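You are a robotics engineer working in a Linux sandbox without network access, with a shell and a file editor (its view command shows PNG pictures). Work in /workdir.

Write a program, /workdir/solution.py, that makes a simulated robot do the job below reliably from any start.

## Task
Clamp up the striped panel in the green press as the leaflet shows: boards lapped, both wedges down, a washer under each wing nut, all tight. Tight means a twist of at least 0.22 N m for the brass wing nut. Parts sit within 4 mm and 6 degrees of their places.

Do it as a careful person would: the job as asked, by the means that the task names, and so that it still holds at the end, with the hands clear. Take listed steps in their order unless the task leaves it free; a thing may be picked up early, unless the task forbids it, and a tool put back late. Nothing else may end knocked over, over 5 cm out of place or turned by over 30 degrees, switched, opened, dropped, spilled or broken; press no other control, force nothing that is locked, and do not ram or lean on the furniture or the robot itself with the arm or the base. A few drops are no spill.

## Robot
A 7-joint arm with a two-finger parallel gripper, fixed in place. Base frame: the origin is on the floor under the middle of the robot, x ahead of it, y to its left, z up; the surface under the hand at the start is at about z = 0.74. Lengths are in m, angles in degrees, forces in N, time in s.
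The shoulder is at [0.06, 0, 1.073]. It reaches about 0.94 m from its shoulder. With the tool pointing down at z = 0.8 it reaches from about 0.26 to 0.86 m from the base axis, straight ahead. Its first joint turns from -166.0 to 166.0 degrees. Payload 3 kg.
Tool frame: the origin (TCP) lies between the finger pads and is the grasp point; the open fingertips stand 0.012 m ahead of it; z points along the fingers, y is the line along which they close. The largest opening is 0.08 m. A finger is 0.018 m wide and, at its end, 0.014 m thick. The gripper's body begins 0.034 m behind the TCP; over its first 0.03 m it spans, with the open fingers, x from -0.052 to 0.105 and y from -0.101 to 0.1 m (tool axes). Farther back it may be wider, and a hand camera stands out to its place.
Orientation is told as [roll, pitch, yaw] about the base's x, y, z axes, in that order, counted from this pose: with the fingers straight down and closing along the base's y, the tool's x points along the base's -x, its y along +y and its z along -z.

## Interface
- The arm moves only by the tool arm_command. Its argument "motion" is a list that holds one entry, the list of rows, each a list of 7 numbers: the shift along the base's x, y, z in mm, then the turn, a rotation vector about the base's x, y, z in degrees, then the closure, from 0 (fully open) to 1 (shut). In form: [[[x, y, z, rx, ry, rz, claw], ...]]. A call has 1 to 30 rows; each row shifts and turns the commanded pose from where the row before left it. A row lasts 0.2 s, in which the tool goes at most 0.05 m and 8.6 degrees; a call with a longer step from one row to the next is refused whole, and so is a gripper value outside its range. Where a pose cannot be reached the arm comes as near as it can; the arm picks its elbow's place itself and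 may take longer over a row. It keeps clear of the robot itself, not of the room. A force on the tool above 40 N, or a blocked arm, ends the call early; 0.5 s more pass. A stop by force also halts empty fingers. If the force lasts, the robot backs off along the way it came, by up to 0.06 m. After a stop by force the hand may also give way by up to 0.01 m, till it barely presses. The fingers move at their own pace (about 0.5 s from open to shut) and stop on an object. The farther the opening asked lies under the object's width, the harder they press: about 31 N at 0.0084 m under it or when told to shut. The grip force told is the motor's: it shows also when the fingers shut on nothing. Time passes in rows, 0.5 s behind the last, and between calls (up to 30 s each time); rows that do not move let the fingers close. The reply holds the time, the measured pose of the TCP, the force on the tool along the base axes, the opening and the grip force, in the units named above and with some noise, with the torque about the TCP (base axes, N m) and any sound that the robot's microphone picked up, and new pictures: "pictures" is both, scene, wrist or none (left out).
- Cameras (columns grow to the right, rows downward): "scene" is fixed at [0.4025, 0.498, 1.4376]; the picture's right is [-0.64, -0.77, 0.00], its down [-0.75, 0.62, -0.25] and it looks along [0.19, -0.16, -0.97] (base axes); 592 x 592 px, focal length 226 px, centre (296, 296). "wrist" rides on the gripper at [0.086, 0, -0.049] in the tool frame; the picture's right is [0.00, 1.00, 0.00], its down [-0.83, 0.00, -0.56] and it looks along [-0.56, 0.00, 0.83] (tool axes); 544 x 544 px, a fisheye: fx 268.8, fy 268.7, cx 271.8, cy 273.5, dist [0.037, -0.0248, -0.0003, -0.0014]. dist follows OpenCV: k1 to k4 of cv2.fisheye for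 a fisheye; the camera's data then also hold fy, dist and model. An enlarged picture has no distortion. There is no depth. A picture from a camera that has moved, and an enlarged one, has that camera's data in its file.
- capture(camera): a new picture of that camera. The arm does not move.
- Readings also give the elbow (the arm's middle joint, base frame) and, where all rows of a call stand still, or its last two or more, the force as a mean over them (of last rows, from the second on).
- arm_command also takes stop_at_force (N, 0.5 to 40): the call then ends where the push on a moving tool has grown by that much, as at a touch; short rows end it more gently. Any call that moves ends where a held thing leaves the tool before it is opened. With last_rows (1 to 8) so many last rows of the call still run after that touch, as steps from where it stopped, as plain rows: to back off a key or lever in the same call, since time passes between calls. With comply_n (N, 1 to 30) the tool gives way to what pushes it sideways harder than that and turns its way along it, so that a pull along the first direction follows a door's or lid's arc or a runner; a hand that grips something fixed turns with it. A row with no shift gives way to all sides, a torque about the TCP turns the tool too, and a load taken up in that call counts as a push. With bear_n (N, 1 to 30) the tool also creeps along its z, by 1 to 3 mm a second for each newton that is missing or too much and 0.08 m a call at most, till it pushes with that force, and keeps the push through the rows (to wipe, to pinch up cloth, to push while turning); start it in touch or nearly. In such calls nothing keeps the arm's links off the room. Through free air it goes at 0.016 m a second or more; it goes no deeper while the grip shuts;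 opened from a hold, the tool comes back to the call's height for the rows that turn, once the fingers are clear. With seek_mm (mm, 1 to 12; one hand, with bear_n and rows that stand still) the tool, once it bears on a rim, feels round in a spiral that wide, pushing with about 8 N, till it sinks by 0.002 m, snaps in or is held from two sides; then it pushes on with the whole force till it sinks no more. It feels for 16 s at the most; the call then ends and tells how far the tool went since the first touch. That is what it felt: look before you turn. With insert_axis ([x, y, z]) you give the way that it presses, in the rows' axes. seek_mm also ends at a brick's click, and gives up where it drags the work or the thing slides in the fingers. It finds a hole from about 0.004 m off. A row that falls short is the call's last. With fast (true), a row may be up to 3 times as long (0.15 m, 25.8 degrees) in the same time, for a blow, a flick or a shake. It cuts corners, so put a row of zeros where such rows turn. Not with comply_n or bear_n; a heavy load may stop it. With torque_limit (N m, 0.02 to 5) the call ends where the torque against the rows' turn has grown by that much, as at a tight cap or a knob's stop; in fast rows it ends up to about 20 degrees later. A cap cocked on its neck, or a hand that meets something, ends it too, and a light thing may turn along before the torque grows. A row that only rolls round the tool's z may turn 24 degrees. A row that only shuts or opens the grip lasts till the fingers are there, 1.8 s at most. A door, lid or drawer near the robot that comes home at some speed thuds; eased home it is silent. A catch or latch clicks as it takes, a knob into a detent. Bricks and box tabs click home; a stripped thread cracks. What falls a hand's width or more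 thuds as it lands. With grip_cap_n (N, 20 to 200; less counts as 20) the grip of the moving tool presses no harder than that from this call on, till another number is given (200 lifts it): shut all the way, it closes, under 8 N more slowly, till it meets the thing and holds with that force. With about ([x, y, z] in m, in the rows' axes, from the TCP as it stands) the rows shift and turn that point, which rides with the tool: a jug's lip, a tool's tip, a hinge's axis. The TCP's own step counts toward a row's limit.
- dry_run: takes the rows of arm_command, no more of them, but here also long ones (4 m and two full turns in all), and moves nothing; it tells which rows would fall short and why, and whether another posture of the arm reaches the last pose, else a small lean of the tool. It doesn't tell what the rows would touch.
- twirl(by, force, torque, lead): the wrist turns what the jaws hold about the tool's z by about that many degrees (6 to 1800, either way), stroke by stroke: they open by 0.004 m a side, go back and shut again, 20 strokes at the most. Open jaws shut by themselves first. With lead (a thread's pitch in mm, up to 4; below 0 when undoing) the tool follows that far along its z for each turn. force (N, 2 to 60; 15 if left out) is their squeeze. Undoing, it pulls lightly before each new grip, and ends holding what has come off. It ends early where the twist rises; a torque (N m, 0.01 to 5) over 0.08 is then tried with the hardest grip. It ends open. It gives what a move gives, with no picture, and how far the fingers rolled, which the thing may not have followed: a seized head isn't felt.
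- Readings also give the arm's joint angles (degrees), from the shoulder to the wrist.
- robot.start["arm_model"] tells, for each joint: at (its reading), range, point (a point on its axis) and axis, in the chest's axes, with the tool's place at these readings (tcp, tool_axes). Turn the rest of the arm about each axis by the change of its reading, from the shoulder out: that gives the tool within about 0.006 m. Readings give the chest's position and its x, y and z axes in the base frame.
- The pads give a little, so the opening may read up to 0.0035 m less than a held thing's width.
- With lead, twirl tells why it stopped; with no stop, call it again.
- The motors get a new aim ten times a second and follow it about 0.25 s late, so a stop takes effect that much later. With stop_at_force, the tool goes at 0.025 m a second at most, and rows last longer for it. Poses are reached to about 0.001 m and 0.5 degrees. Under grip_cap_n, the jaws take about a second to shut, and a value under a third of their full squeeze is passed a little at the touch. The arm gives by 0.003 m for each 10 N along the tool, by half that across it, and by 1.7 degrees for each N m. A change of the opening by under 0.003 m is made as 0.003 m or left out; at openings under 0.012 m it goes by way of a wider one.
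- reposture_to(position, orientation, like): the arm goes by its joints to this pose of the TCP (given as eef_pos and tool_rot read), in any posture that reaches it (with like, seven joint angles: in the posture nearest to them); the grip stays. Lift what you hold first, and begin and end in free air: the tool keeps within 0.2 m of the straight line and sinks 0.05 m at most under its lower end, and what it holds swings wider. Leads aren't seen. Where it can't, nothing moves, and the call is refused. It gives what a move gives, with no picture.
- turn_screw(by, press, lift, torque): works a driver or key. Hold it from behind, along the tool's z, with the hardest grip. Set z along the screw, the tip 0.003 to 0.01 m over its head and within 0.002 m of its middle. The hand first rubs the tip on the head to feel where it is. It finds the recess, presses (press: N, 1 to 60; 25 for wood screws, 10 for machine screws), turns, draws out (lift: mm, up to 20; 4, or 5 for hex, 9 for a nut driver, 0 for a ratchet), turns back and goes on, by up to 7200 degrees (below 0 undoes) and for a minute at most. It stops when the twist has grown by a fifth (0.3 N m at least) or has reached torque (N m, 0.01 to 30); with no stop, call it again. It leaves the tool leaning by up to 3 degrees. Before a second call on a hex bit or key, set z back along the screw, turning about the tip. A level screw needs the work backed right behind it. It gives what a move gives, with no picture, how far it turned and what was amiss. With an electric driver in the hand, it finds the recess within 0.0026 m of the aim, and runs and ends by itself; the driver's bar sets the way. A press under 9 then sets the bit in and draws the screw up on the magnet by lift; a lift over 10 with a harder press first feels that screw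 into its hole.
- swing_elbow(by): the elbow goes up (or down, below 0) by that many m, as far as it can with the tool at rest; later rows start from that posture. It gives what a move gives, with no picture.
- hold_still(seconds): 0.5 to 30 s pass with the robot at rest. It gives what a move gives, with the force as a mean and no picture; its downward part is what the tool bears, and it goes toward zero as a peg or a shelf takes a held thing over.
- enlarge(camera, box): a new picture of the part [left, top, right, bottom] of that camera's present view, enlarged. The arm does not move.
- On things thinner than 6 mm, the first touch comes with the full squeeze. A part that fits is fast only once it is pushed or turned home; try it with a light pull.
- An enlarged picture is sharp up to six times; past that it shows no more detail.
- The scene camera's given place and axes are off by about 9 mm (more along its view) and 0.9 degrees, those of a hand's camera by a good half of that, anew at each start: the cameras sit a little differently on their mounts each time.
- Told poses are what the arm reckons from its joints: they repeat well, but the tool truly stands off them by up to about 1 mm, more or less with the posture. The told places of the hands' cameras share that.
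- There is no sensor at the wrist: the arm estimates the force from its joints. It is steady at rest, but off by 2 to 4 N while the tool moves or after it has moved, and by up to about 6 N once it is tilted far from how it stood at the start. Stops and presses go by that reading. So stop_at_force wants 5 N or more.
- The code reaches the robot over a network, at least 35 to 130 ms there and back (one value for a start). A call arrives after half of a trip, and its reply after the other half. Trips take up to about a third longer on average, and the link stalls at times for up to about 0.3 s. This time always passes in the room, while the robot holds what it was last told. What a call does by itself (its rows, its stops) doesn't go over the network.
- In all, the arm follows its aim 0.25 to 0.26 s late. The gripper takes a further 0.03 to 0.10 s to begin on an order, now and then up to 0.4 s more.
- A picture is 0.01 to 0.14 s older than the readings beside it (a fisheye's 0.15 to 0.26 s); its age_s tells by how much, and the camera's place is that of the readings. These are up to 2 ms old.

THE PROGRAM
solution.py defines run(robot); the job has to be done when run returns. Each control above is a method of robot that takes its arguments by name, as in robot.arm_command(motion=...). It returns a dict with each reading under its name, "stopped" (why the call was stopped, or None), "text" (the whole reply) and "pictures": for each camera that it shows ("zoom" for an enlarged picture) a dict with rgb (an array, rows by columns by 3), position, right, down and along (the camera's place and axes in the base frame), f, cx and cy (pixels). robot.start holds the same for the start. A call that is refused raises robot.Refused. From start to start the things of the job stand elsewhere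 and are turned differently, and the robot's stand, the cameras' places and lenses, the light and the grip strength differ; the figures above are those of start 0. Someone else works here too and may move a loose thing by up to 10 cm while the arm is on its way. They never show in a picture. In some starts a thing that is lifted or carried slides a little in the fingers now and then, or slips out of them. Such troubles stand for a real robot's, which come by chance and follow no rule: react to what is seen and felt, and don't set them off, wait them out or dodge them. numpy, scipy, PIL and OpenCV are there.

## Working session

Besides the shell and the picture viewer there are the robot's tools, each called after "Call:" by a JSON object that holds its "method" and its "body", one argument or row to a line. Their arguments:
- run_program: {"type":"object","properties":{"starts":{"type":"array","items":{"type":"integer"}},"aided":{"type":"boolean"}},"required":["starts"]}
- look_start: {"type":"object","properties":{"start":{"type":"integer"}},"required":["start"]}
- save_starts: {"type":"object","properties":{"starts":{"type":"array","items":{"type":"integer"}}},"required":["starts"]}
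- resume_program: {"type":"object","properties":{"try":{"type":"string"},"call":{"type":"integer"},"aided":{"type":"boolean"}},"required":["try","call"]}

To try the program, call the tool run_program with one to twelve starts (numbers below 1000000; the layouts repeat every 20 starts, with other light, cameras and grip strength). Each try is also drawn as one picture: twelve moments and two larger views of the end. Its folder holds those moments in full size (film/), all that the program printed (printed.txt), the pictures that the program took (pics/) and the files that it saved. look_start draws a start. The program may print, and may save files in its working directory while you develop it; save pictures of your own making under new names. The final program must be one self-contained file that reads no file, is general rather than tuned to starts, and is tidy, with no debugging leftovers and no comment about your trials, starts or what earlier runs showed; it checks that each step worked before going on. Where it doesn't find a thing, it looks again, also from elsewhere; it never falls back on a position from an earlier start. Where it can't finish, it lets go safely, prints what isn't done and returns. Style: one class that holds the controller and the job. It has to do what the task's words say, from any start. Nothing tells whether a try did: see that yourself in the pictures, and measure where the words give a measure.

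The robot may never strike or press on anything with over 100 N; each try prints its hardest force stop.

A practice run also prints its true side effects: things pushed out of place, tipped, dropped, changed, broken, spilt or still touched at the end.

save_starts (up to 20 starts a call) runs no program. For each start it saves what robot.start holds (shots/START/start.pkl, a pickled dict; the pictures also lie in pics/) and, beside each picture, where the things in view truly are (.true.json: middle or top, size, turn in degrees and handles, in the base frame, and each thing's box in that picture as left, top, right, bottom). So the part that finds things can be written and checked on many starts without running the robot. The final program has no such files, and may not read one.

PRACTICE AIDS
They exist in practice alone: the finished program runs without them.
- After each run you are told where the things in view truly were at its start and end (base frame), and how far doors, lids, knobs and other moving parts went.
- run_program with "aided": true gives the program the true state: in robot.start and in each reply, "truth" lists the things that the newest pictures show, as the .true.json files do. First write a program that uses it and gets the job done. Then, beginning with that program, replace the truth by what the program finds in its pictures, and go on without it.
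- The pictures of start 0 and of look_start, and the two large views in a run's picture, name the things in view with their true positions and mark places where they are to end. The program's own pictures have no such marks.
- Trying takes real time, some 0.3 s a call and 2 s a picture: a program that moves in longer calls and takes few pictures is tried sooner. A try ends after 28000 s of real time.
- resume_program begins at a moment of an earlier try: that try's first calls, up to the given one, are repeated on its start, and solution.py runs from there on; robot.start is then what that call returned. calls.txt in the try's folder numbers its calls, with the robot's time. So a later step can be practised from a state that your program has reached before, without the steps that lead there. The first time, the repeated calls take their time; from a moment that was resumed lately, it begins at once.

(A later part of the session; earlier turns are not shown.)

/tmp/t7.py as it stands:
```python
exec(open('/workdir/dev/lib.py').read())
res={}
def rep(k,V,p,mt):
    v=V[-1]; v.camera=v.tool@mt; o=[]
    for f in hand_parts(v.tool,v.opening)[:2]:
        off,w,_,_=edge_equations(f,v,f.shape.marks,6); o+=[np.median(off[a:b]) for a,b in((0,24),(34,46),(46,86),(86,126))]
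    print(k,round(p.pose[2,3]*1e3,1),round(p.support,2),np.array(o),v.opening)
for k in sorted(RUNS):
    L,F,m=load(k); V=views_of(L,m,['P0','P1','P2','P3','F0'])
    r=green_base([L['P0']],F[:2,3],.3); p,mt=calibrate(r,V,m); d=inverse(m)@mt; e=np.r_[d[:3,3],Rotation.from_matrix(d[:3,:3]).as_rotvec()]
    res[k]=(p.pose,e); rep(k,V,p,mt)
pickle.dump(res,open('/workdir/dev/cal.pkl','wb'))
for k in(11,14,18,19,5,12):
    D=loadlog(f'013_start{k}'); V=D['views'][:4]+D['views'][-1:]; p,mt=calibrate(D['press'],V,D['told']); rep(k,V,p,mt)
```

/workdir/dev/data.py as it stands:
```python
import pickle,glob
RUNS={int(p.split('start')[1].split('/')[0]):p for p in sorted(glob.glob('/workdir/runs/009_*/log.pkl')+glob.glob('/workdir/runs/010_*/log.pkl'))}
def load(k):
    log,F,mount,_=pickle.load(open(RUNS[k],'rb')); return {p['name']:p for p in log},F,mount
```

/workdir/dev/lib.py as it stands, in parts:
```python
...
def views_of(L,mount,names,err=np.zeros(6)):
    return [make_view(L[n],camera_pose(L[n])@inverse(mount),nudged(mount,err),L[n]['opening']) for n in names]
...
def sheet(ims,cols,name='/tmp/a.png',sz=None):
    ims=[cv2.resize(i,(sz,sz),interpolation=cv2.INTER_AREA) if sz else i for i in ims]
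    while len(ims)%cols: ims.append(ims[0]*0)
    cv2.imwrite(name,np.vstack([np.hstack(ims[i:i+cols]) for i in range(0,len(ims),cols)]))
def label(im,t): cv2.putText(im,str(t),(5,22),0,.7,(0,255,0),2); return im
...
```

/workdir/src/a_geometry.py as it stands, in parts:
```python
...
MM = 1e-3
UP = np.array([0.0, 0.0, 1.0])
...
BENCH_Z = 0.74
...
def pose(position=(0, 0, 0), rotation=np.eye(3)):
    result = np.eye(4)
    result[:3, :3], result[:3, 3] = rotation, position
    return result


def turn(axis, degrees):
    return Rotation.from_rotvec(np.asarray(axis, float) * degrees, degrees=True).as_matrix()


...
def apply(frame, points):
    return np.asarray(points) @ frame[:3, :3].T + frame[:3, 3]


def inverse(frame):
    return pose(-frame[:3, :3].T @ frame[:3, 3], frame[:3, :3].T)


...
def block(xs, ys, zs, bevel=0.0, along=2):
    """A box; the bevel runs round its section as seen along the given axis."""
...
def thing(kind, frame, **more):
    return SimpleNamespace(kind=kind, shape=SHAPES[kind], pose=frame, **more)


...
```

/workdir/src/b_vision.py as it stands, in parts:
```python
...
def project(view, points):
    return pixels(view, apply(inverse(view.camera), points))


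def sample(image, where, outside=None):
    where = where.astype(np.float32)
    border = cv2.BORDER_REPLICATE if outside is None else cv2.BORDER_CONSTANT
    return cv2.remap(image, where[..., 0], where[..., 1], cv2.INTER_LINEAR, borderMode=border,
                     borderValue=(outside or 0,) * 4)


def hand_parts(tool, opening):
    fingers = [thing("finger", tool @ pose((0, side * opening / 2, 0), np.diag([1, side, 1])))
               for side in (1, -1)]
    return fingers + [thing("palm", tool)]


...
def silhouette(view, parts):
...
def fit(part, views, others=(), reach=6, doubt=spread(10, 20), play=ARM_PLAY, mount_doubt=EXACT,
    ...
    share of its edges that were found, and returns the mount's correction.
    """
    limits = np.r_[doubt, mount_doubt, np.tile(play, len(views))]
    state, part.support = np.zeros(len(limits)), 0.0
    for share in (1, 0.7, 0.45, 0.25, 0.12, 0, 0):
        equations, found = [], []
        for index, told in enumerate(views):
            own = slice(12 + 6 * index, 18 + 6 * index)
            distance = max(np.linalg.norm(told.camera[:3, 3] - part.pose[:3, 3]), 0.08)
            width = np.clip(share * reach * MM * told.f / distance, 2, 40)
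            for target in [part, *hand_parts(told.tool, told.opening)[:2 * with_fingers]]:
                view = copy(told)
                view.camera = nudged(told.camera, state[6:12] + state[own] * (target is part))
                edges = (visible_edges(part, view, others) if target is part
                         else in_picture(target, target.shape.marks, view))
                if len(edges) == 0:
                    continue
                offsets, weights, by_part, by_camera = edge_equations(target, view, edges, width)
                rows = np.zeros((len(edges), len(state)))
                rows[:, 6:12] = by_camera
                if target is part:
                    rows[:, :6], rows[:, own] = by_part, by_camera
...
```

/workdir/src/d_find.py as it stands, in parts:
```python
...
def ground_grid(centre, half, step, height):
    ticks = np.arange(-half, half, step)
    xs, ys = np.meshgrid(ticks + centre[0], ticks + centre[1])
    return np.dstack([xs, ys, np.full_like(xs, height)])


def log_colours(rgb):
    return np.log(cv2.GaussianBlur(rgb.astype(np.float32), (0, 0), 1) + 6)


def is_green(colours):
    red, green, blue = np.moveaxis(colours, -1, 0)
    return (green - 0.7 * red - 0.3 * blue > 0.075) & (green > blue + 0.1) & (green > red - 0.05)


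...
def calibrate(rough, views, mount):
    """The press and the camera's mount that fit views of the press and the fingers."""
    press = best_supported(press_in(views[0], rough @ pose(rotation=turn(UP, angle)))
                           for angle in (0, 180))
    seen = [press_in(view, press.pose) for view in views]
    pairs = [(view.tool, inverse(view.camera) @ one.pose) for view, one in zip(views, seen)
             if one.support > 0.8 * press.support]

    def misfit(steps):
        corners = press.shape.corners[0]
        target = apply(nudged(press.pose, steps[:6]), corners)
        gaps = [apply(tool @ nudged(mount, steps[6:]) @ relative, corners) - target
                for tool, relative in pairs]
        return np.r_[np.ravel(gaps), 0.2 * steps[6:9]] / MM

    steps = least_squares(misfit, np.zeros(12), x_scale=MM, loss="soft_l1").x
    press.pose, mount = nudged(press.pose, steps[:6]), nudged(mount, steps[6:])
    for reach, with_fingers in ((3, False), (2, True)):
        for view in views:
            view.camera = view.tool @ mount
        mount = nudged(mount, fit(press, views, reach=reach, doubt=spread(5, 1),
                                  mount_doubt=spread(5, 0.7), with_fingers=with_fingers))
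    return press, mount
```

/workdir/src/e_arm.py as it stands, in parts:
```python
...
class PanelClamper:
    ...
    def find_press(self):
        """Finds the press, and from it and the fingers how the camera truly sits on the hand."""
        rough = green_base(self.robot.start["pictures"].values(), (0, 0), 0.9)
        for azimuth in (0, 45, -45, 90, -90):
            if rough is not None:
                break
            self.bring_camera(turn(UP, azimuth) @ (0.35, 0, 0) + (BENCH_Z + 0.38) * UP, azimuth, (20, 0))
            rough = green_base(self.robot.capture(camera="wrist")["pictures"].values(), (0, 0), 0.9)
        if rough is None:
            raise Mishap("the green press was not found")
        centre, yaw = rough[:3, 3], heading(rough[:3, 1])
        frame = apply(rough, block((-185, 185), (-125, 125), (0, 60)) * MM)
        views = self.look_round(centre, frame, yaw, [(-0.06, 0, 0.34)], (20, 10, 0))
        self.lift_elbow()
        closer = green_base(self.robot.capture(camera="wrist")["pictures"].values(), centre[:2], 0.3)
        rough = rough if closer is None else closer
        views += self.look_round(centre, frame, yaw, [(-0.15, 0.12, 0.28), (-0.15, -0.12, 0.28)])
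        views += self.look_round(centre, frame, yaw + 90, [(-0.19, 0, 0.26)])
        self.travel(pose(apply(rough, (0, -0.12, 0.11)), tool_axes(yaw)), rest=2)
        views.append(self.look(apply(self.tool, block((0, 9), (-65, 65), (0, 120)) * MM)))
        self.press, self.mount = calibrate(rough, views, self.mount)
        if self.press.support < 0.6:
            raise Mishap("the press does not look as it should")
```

```bash
cd /workdir && python3 - <<'E'
s=open('/workdir/src/b_vision.py').read()
s=s.replace('''            distance = max(np.linalg.norm(told.camera[:3, 3] - part.pose[:3, 3]), 0.08)
            width = np.clip(share * reach * MM * told.f / distance, 2, 40)
            for target in [part, *hand_parts(told.tool, told.opening)[:2 * with_fingers]]:
''','''            for target in [part, *hand_parts(told.tool, told.opening)[:2 * with_fingers]]:
                distance = max(np.linalg.norm(told.camera[:3, 3] - target.pose[:3, 3]), 0.08)
                width = np.clip(share * reach * MM * told.f / distance, 2, 40)
''')
open('/workdir/src/b_vision.py','w').write(s)
s=open('/workdir/src/d_find.py').read()
s=s.replace("((3, False), (2, True))","((3, False), (3.5, True))")
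s+='''

def mark_foreground(view, centre, half, fixed):
    """Marks in a view what stands out from the grey bench, apart from the hand and fixed parts."""
    colours = log_colours(view.rgb)
    light, warmth = colours.mean(2), colours[..., 0] - colours[..., 2]
    hand = cv2.dilate(silhouette(view, hand_parts(view.tool, view.opening)), np.ones((7, 7), np.uint8))
    known = cv2.dilate(silhouette(view, fixed), np.ones((5, 5), np.uint8)) | is_green(colours)
    view.clear = 1 - hand.astype(np.float32)
    where = project(view, ground_grid(centre, half, half / 30, BENCH_Z))
    bench = sample(view.clear * (1 - known), where, 0) > 0.99
    if bench.any():
        light, warmth = (image - np.percentile(sample(image, where)[bench], 35) for image in (light, warmth))
    standing_out = (warmth + 0.25 * light + 0.5 * np.maximum(light - 0.5, 0) - 0.08) / 0.25
    view.foreground = (np.clip(standing_out, 0, 1) * view.clear * (1 - known)).astype(np.float32)


def foreground_map(views, grid):
    """The foreground that the views agree on, at the height of a grid."""
    layers = []
    for view in views:
        where = project(view, grid)
        layers.append(np.where(sample(view.clear, where, 0) > 0.99, sample(view.foreground, where), 2))
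    least = np.min(layers, axis=0)
    return np.where(least < 2, least, 0).astype(np.float32)


def patches(views, centre, half, length, width):
    """Places and headings of foreground patches of about this size (mm), the clearest first."""
    step = 2.0
    grid = ground_grid(centre, half, step * MM, BENCH_Z + 18 * MM)
    image = foreground_map(views, grid)
    pivot = ((len(image) - 1) / 2,) * 2
    best, headings = np.zeros_like(image), np.zeros_like(image)
    cells = int(length / step), int(width / step)
    for angle in np.arange(0, 180, min(30, 450 / length)):
        matrix = cv2.getRotationMatrix2D(pivot, angle, 1)
        level = cv2.warpAffine(image, matrix, image.shape)
        inside = cv2.blur(level, (cells[0] - 1 | 1, cells[1] - 1 | 1))
        strips = cv2.blur(level, (3, cells[1] | 1)), cv2.blur(level, (cells[0] | 1, 3))
        round_about = [np.roll(strip, side * (count // 2 + 3), axis)
                       for strip, count, axis in zip(strips, cells, (1, 0)) for side in (1, -1)]
        contrast = inside - 0.5 * np.mean(round_about, axis=0) - 0.3 * np.max(round_about, axis=0)
        contrast = cv2.warpAffine(contrast, matrix, image.shape, flags=cv2.WARP_INVERSE_MAP | 1)
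        headings[contrast > best] = angle
        best = np.maximum(best, contrast)
    found = []
    while best.max() > 0.25 and len(found) < 14:
        row, column = np.unravel_index(best.argmax(), best.shape)
        frame = pose(grid[row, column], turn(UP, headings[row, column]))
        found.append((frame, best[row, column]))
        local = np.abs(apply(inverse(frame), grid)) / MM
        best[(local[..., 0] < 0.6 * length + 8) & (local[..., 1] < 0.6 * width + 8)] = 0
    return found
'''
open('/workdir/src/d_find.py','w').write(s)
s=open('/workdir/src/e_arm.py').read()
s=s.replace("apply(rough, (0, -0.12, 0.11))","apply(rough, (0, -0.04, 0.055))").replace("block((0, 9), (-65, 65), (0, 120))","block((0, 9), (-65, 65), (0, 60))")
open('/workdir/src/e_arm.py','w').write(s)
E
python3 /tmp/t7.py | cut -c1-16 | tr '\n' ';'
cat > /tmp/t9.py <<'E'
exec(open('/workdir/dev/lib.py').read())
res=pickle.load(open('/workdir/dev/cal.pkl','rb')); ims=[]
for k in (0,2,6,7,13,16,8,12):
    L,F,m=load(k); P=thing('press',res[k][0])
    for side,nm in((-1,'B'),(1,'C')):
        V=views_of(L,m,[nm+c for c in'012'],res[k][1]); c=apply(P.pose,(side*.37,-.04,0)); t=time.time()
        for v in V: mark_foreground(v,c,.3,[P])
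        g=ground_grid(c,.3,.002,.758); im=cv2.cvtColor((foreground_map(V,g)*255).astype(np.uint8),8); im=cv2.resize(im,None,fx=1.5,fy=1.5)
        for size,col in((((160,34),(0,0,255)),((22,22),(0,255,0)))if side<0 else(((290,22),(0,0,255)),((22,22),(0,255,0)))):
            for f,sc in patches(V,c,.3,*size):
                q=(apply(f,np.array([[1,1,0],[1,-1,0],[-1,-1,0],[-1,1,0]])*[*size,0]/2*MM)-g[0,0])[:,:2]/.002*1.5
                cv2.polylines(im,[q.round().astype(int)],True,col,1); cv2.putText(im,f'{sc*100:.0f}',tuple(q[0].astype(int).tolist()),0,.4,(255,200,0))
        ims.append(label(im[:450,:450].copy(),k))
    print(k,round(time.time()-t,1),end=' ')
sheet(ims,4)
E
python3 /tmp/t9.py
```

```text
0 759.2 0.82 [-0;1 759.3 0.84 [ 0;2 759.5 0.8 [ 0.;3 759.4 0.85 [ 0;4 759.3 0.86 [ 0;5 759.1 0.85 [-0;6 759.2 0.85 [ 0;7 759.2 0.85 [-0;8 759.8 0.8 [-0.;9 759.4 0.85 [ 0;10 759.5 0.84 [ ;12 759.8 0.83 [ ;13 759.8 0.83 [ ;15 759.4 0.82 [ ;16 759.0 0.87 [-;17 759.4 0.85 [ ;11 759.0 0.79 [ ;14 759.9 0.8 [-0;18 759.1 0.83 [ ;19 759.3 0.85 [ ;5 758.9 0.85 [ 0;12 759.7 0.82 [ ;0 0.6 2 0.6 6 0.6 7 0.6 13 0.6 16 0.6 8 0.6 12 0.6 
```

View /tmp/a.png

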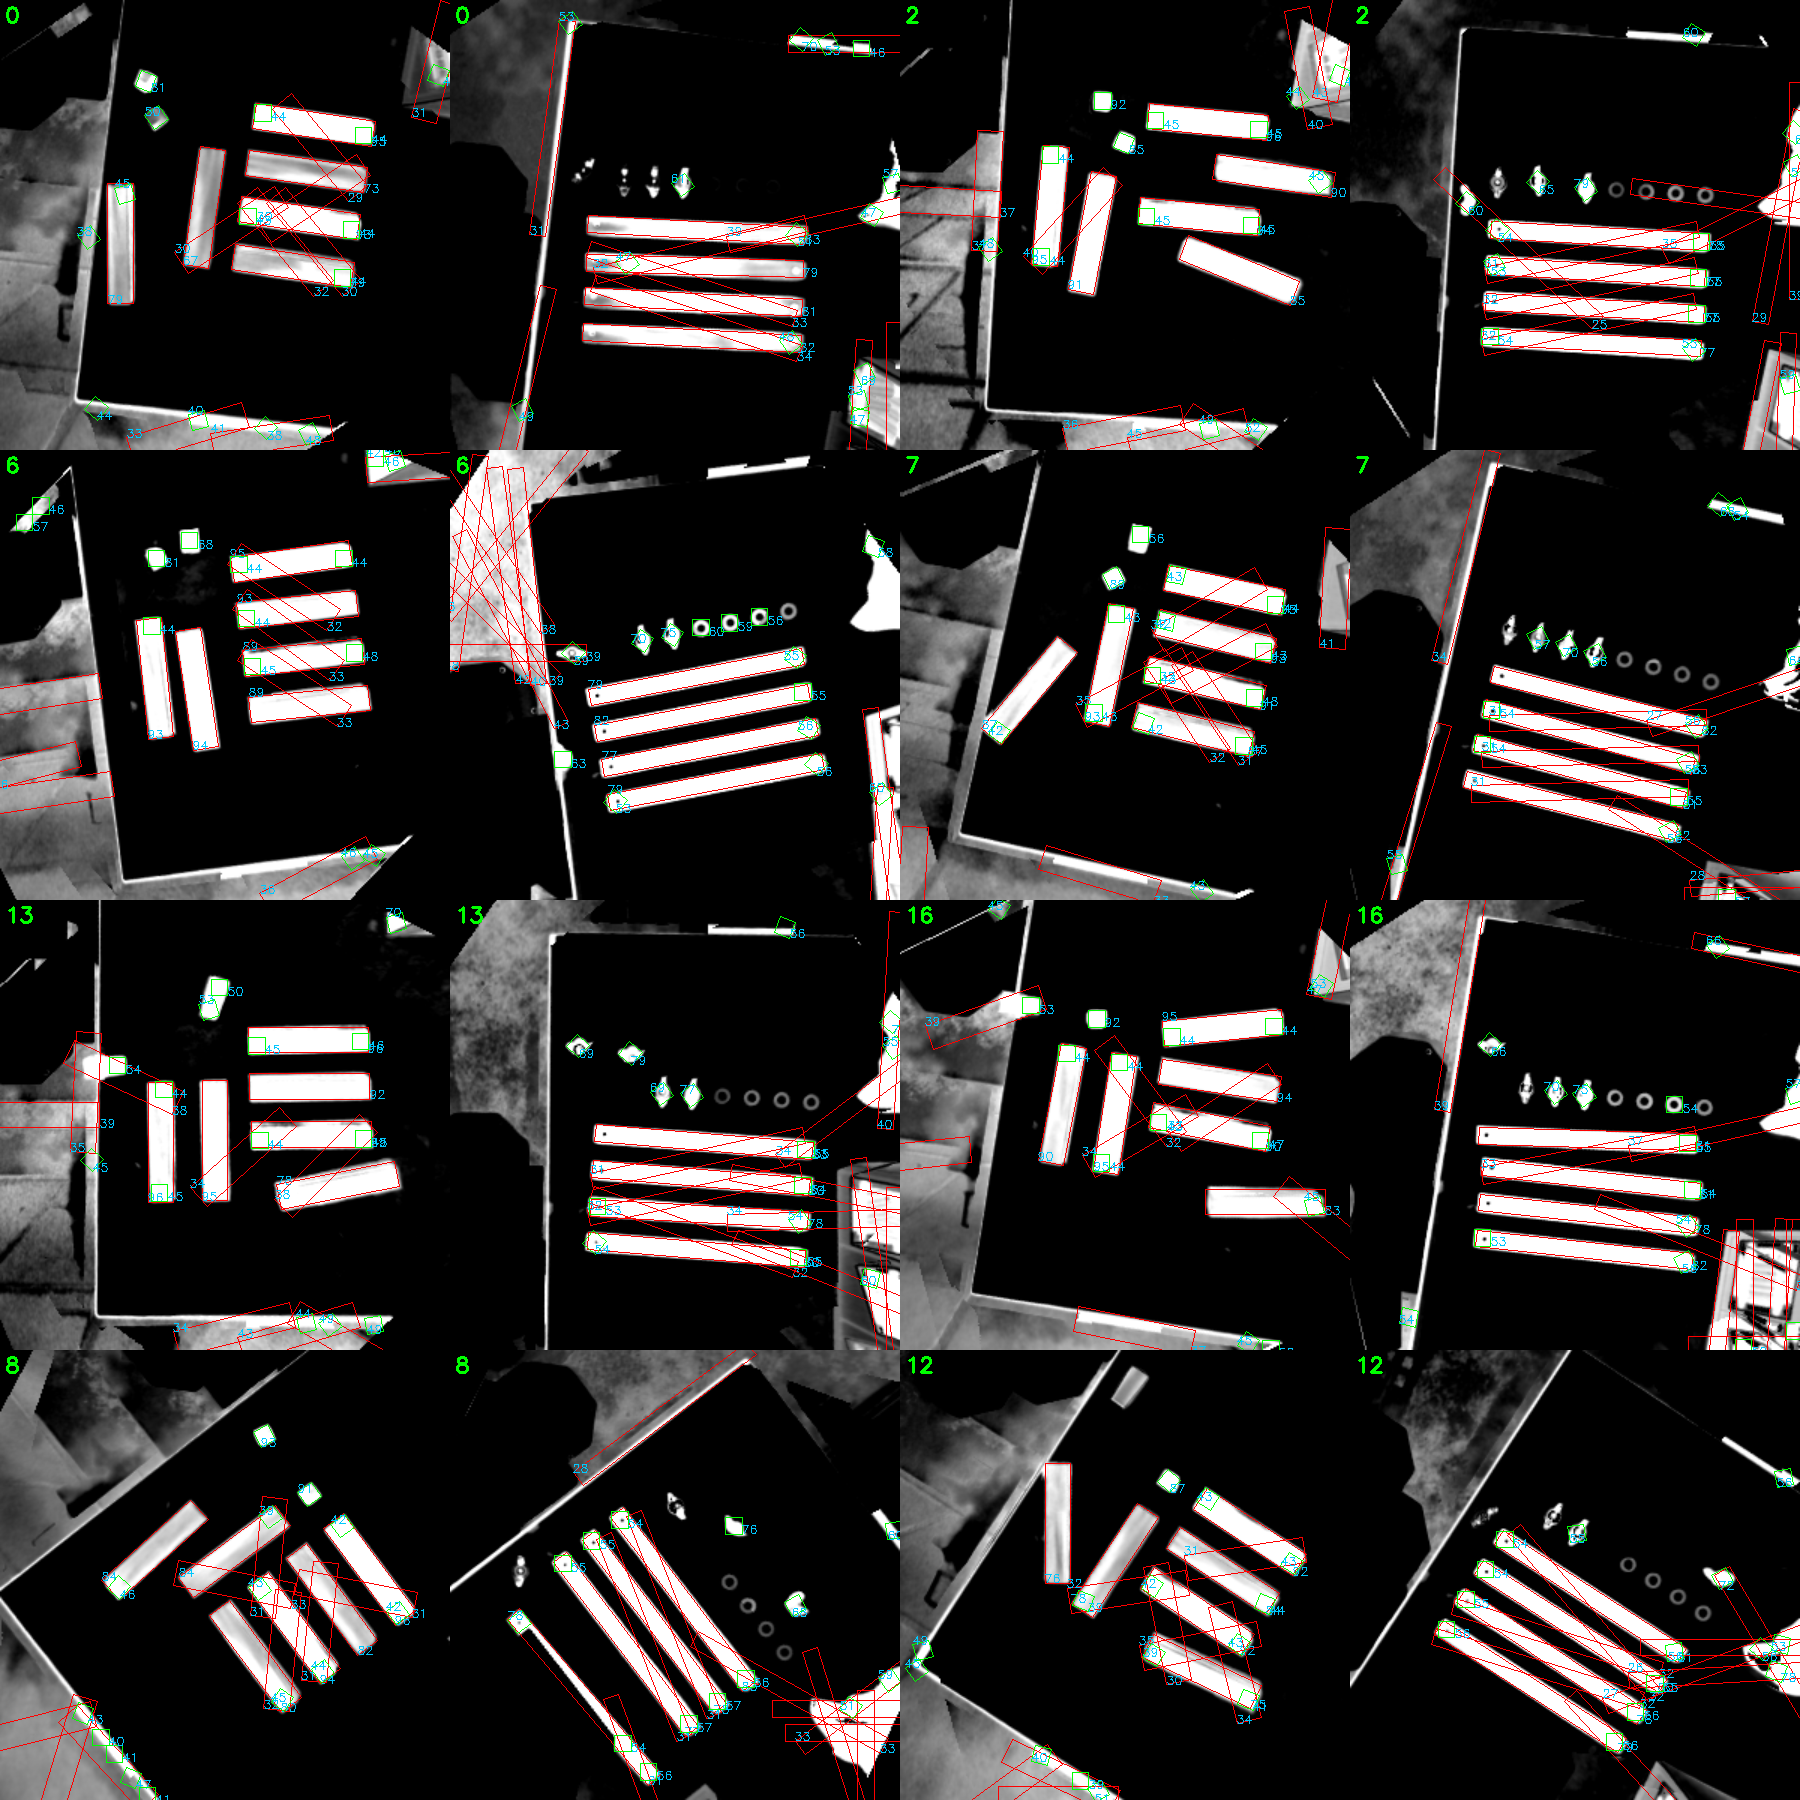

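```bash
cd /workdir; ls -la src dev; wc -l src/*
```

```text
dev:
total 52
drwxr-xr-x 2 agent agent 4096 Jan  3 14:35 .
drwxr-xr-x 9 agent agent 4096 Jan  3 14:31 ..
-rwxr-xr-x 1 agent agent  263 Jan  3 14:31 build.sh
-rw-r--r-- 1 agent agent 3994 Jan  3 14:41 cal.pkl
-rw-r--r-- 1 agent agent 5075 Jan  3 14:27 collect.py
-rw-r--r-- 1 agent agent  272 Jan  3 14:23 data.py
-rw-r--r-- 1 agent agent  564 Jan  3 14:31 hook.py
-rw-r--r-- 1 agent agent 1974 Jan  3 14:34 lib.py
-rw-r--r-- 1 agent agent 6276 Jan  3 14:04 meas.py
-rw-r--r-- 1 agent agent  488 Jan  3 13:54 mont.py
-rw-r--r-- 1 agent agent 2601 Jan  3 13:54 xlib.py

src:
total 52
drwxr-xr-x 2 agent agent  4096 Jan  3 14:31 .
drwxr-xr-x 9 agent agent  4096 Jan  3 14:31 ..
-rw-r--r-- 1 agent agent 10693 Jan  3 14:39 a_geometry.py
-rw-r--r-- 1 agent agent 11197 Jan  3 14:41 b_vision.py
-rw-r--r-- 1 agent agent  1495 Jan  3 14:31 c_motion.py
-rw-r--r-- 1 agent agent  6188 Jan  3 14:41 d_find.py
-rw-r--r-- 1 agent agent  7136 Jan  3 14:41 e_arm.py
  249 src/a_geometry.py
  225 src/b_vision.py
   35 src/c_motion.py
  125 src/d_find.py
  148 src/e_arm.py
  782 total
```

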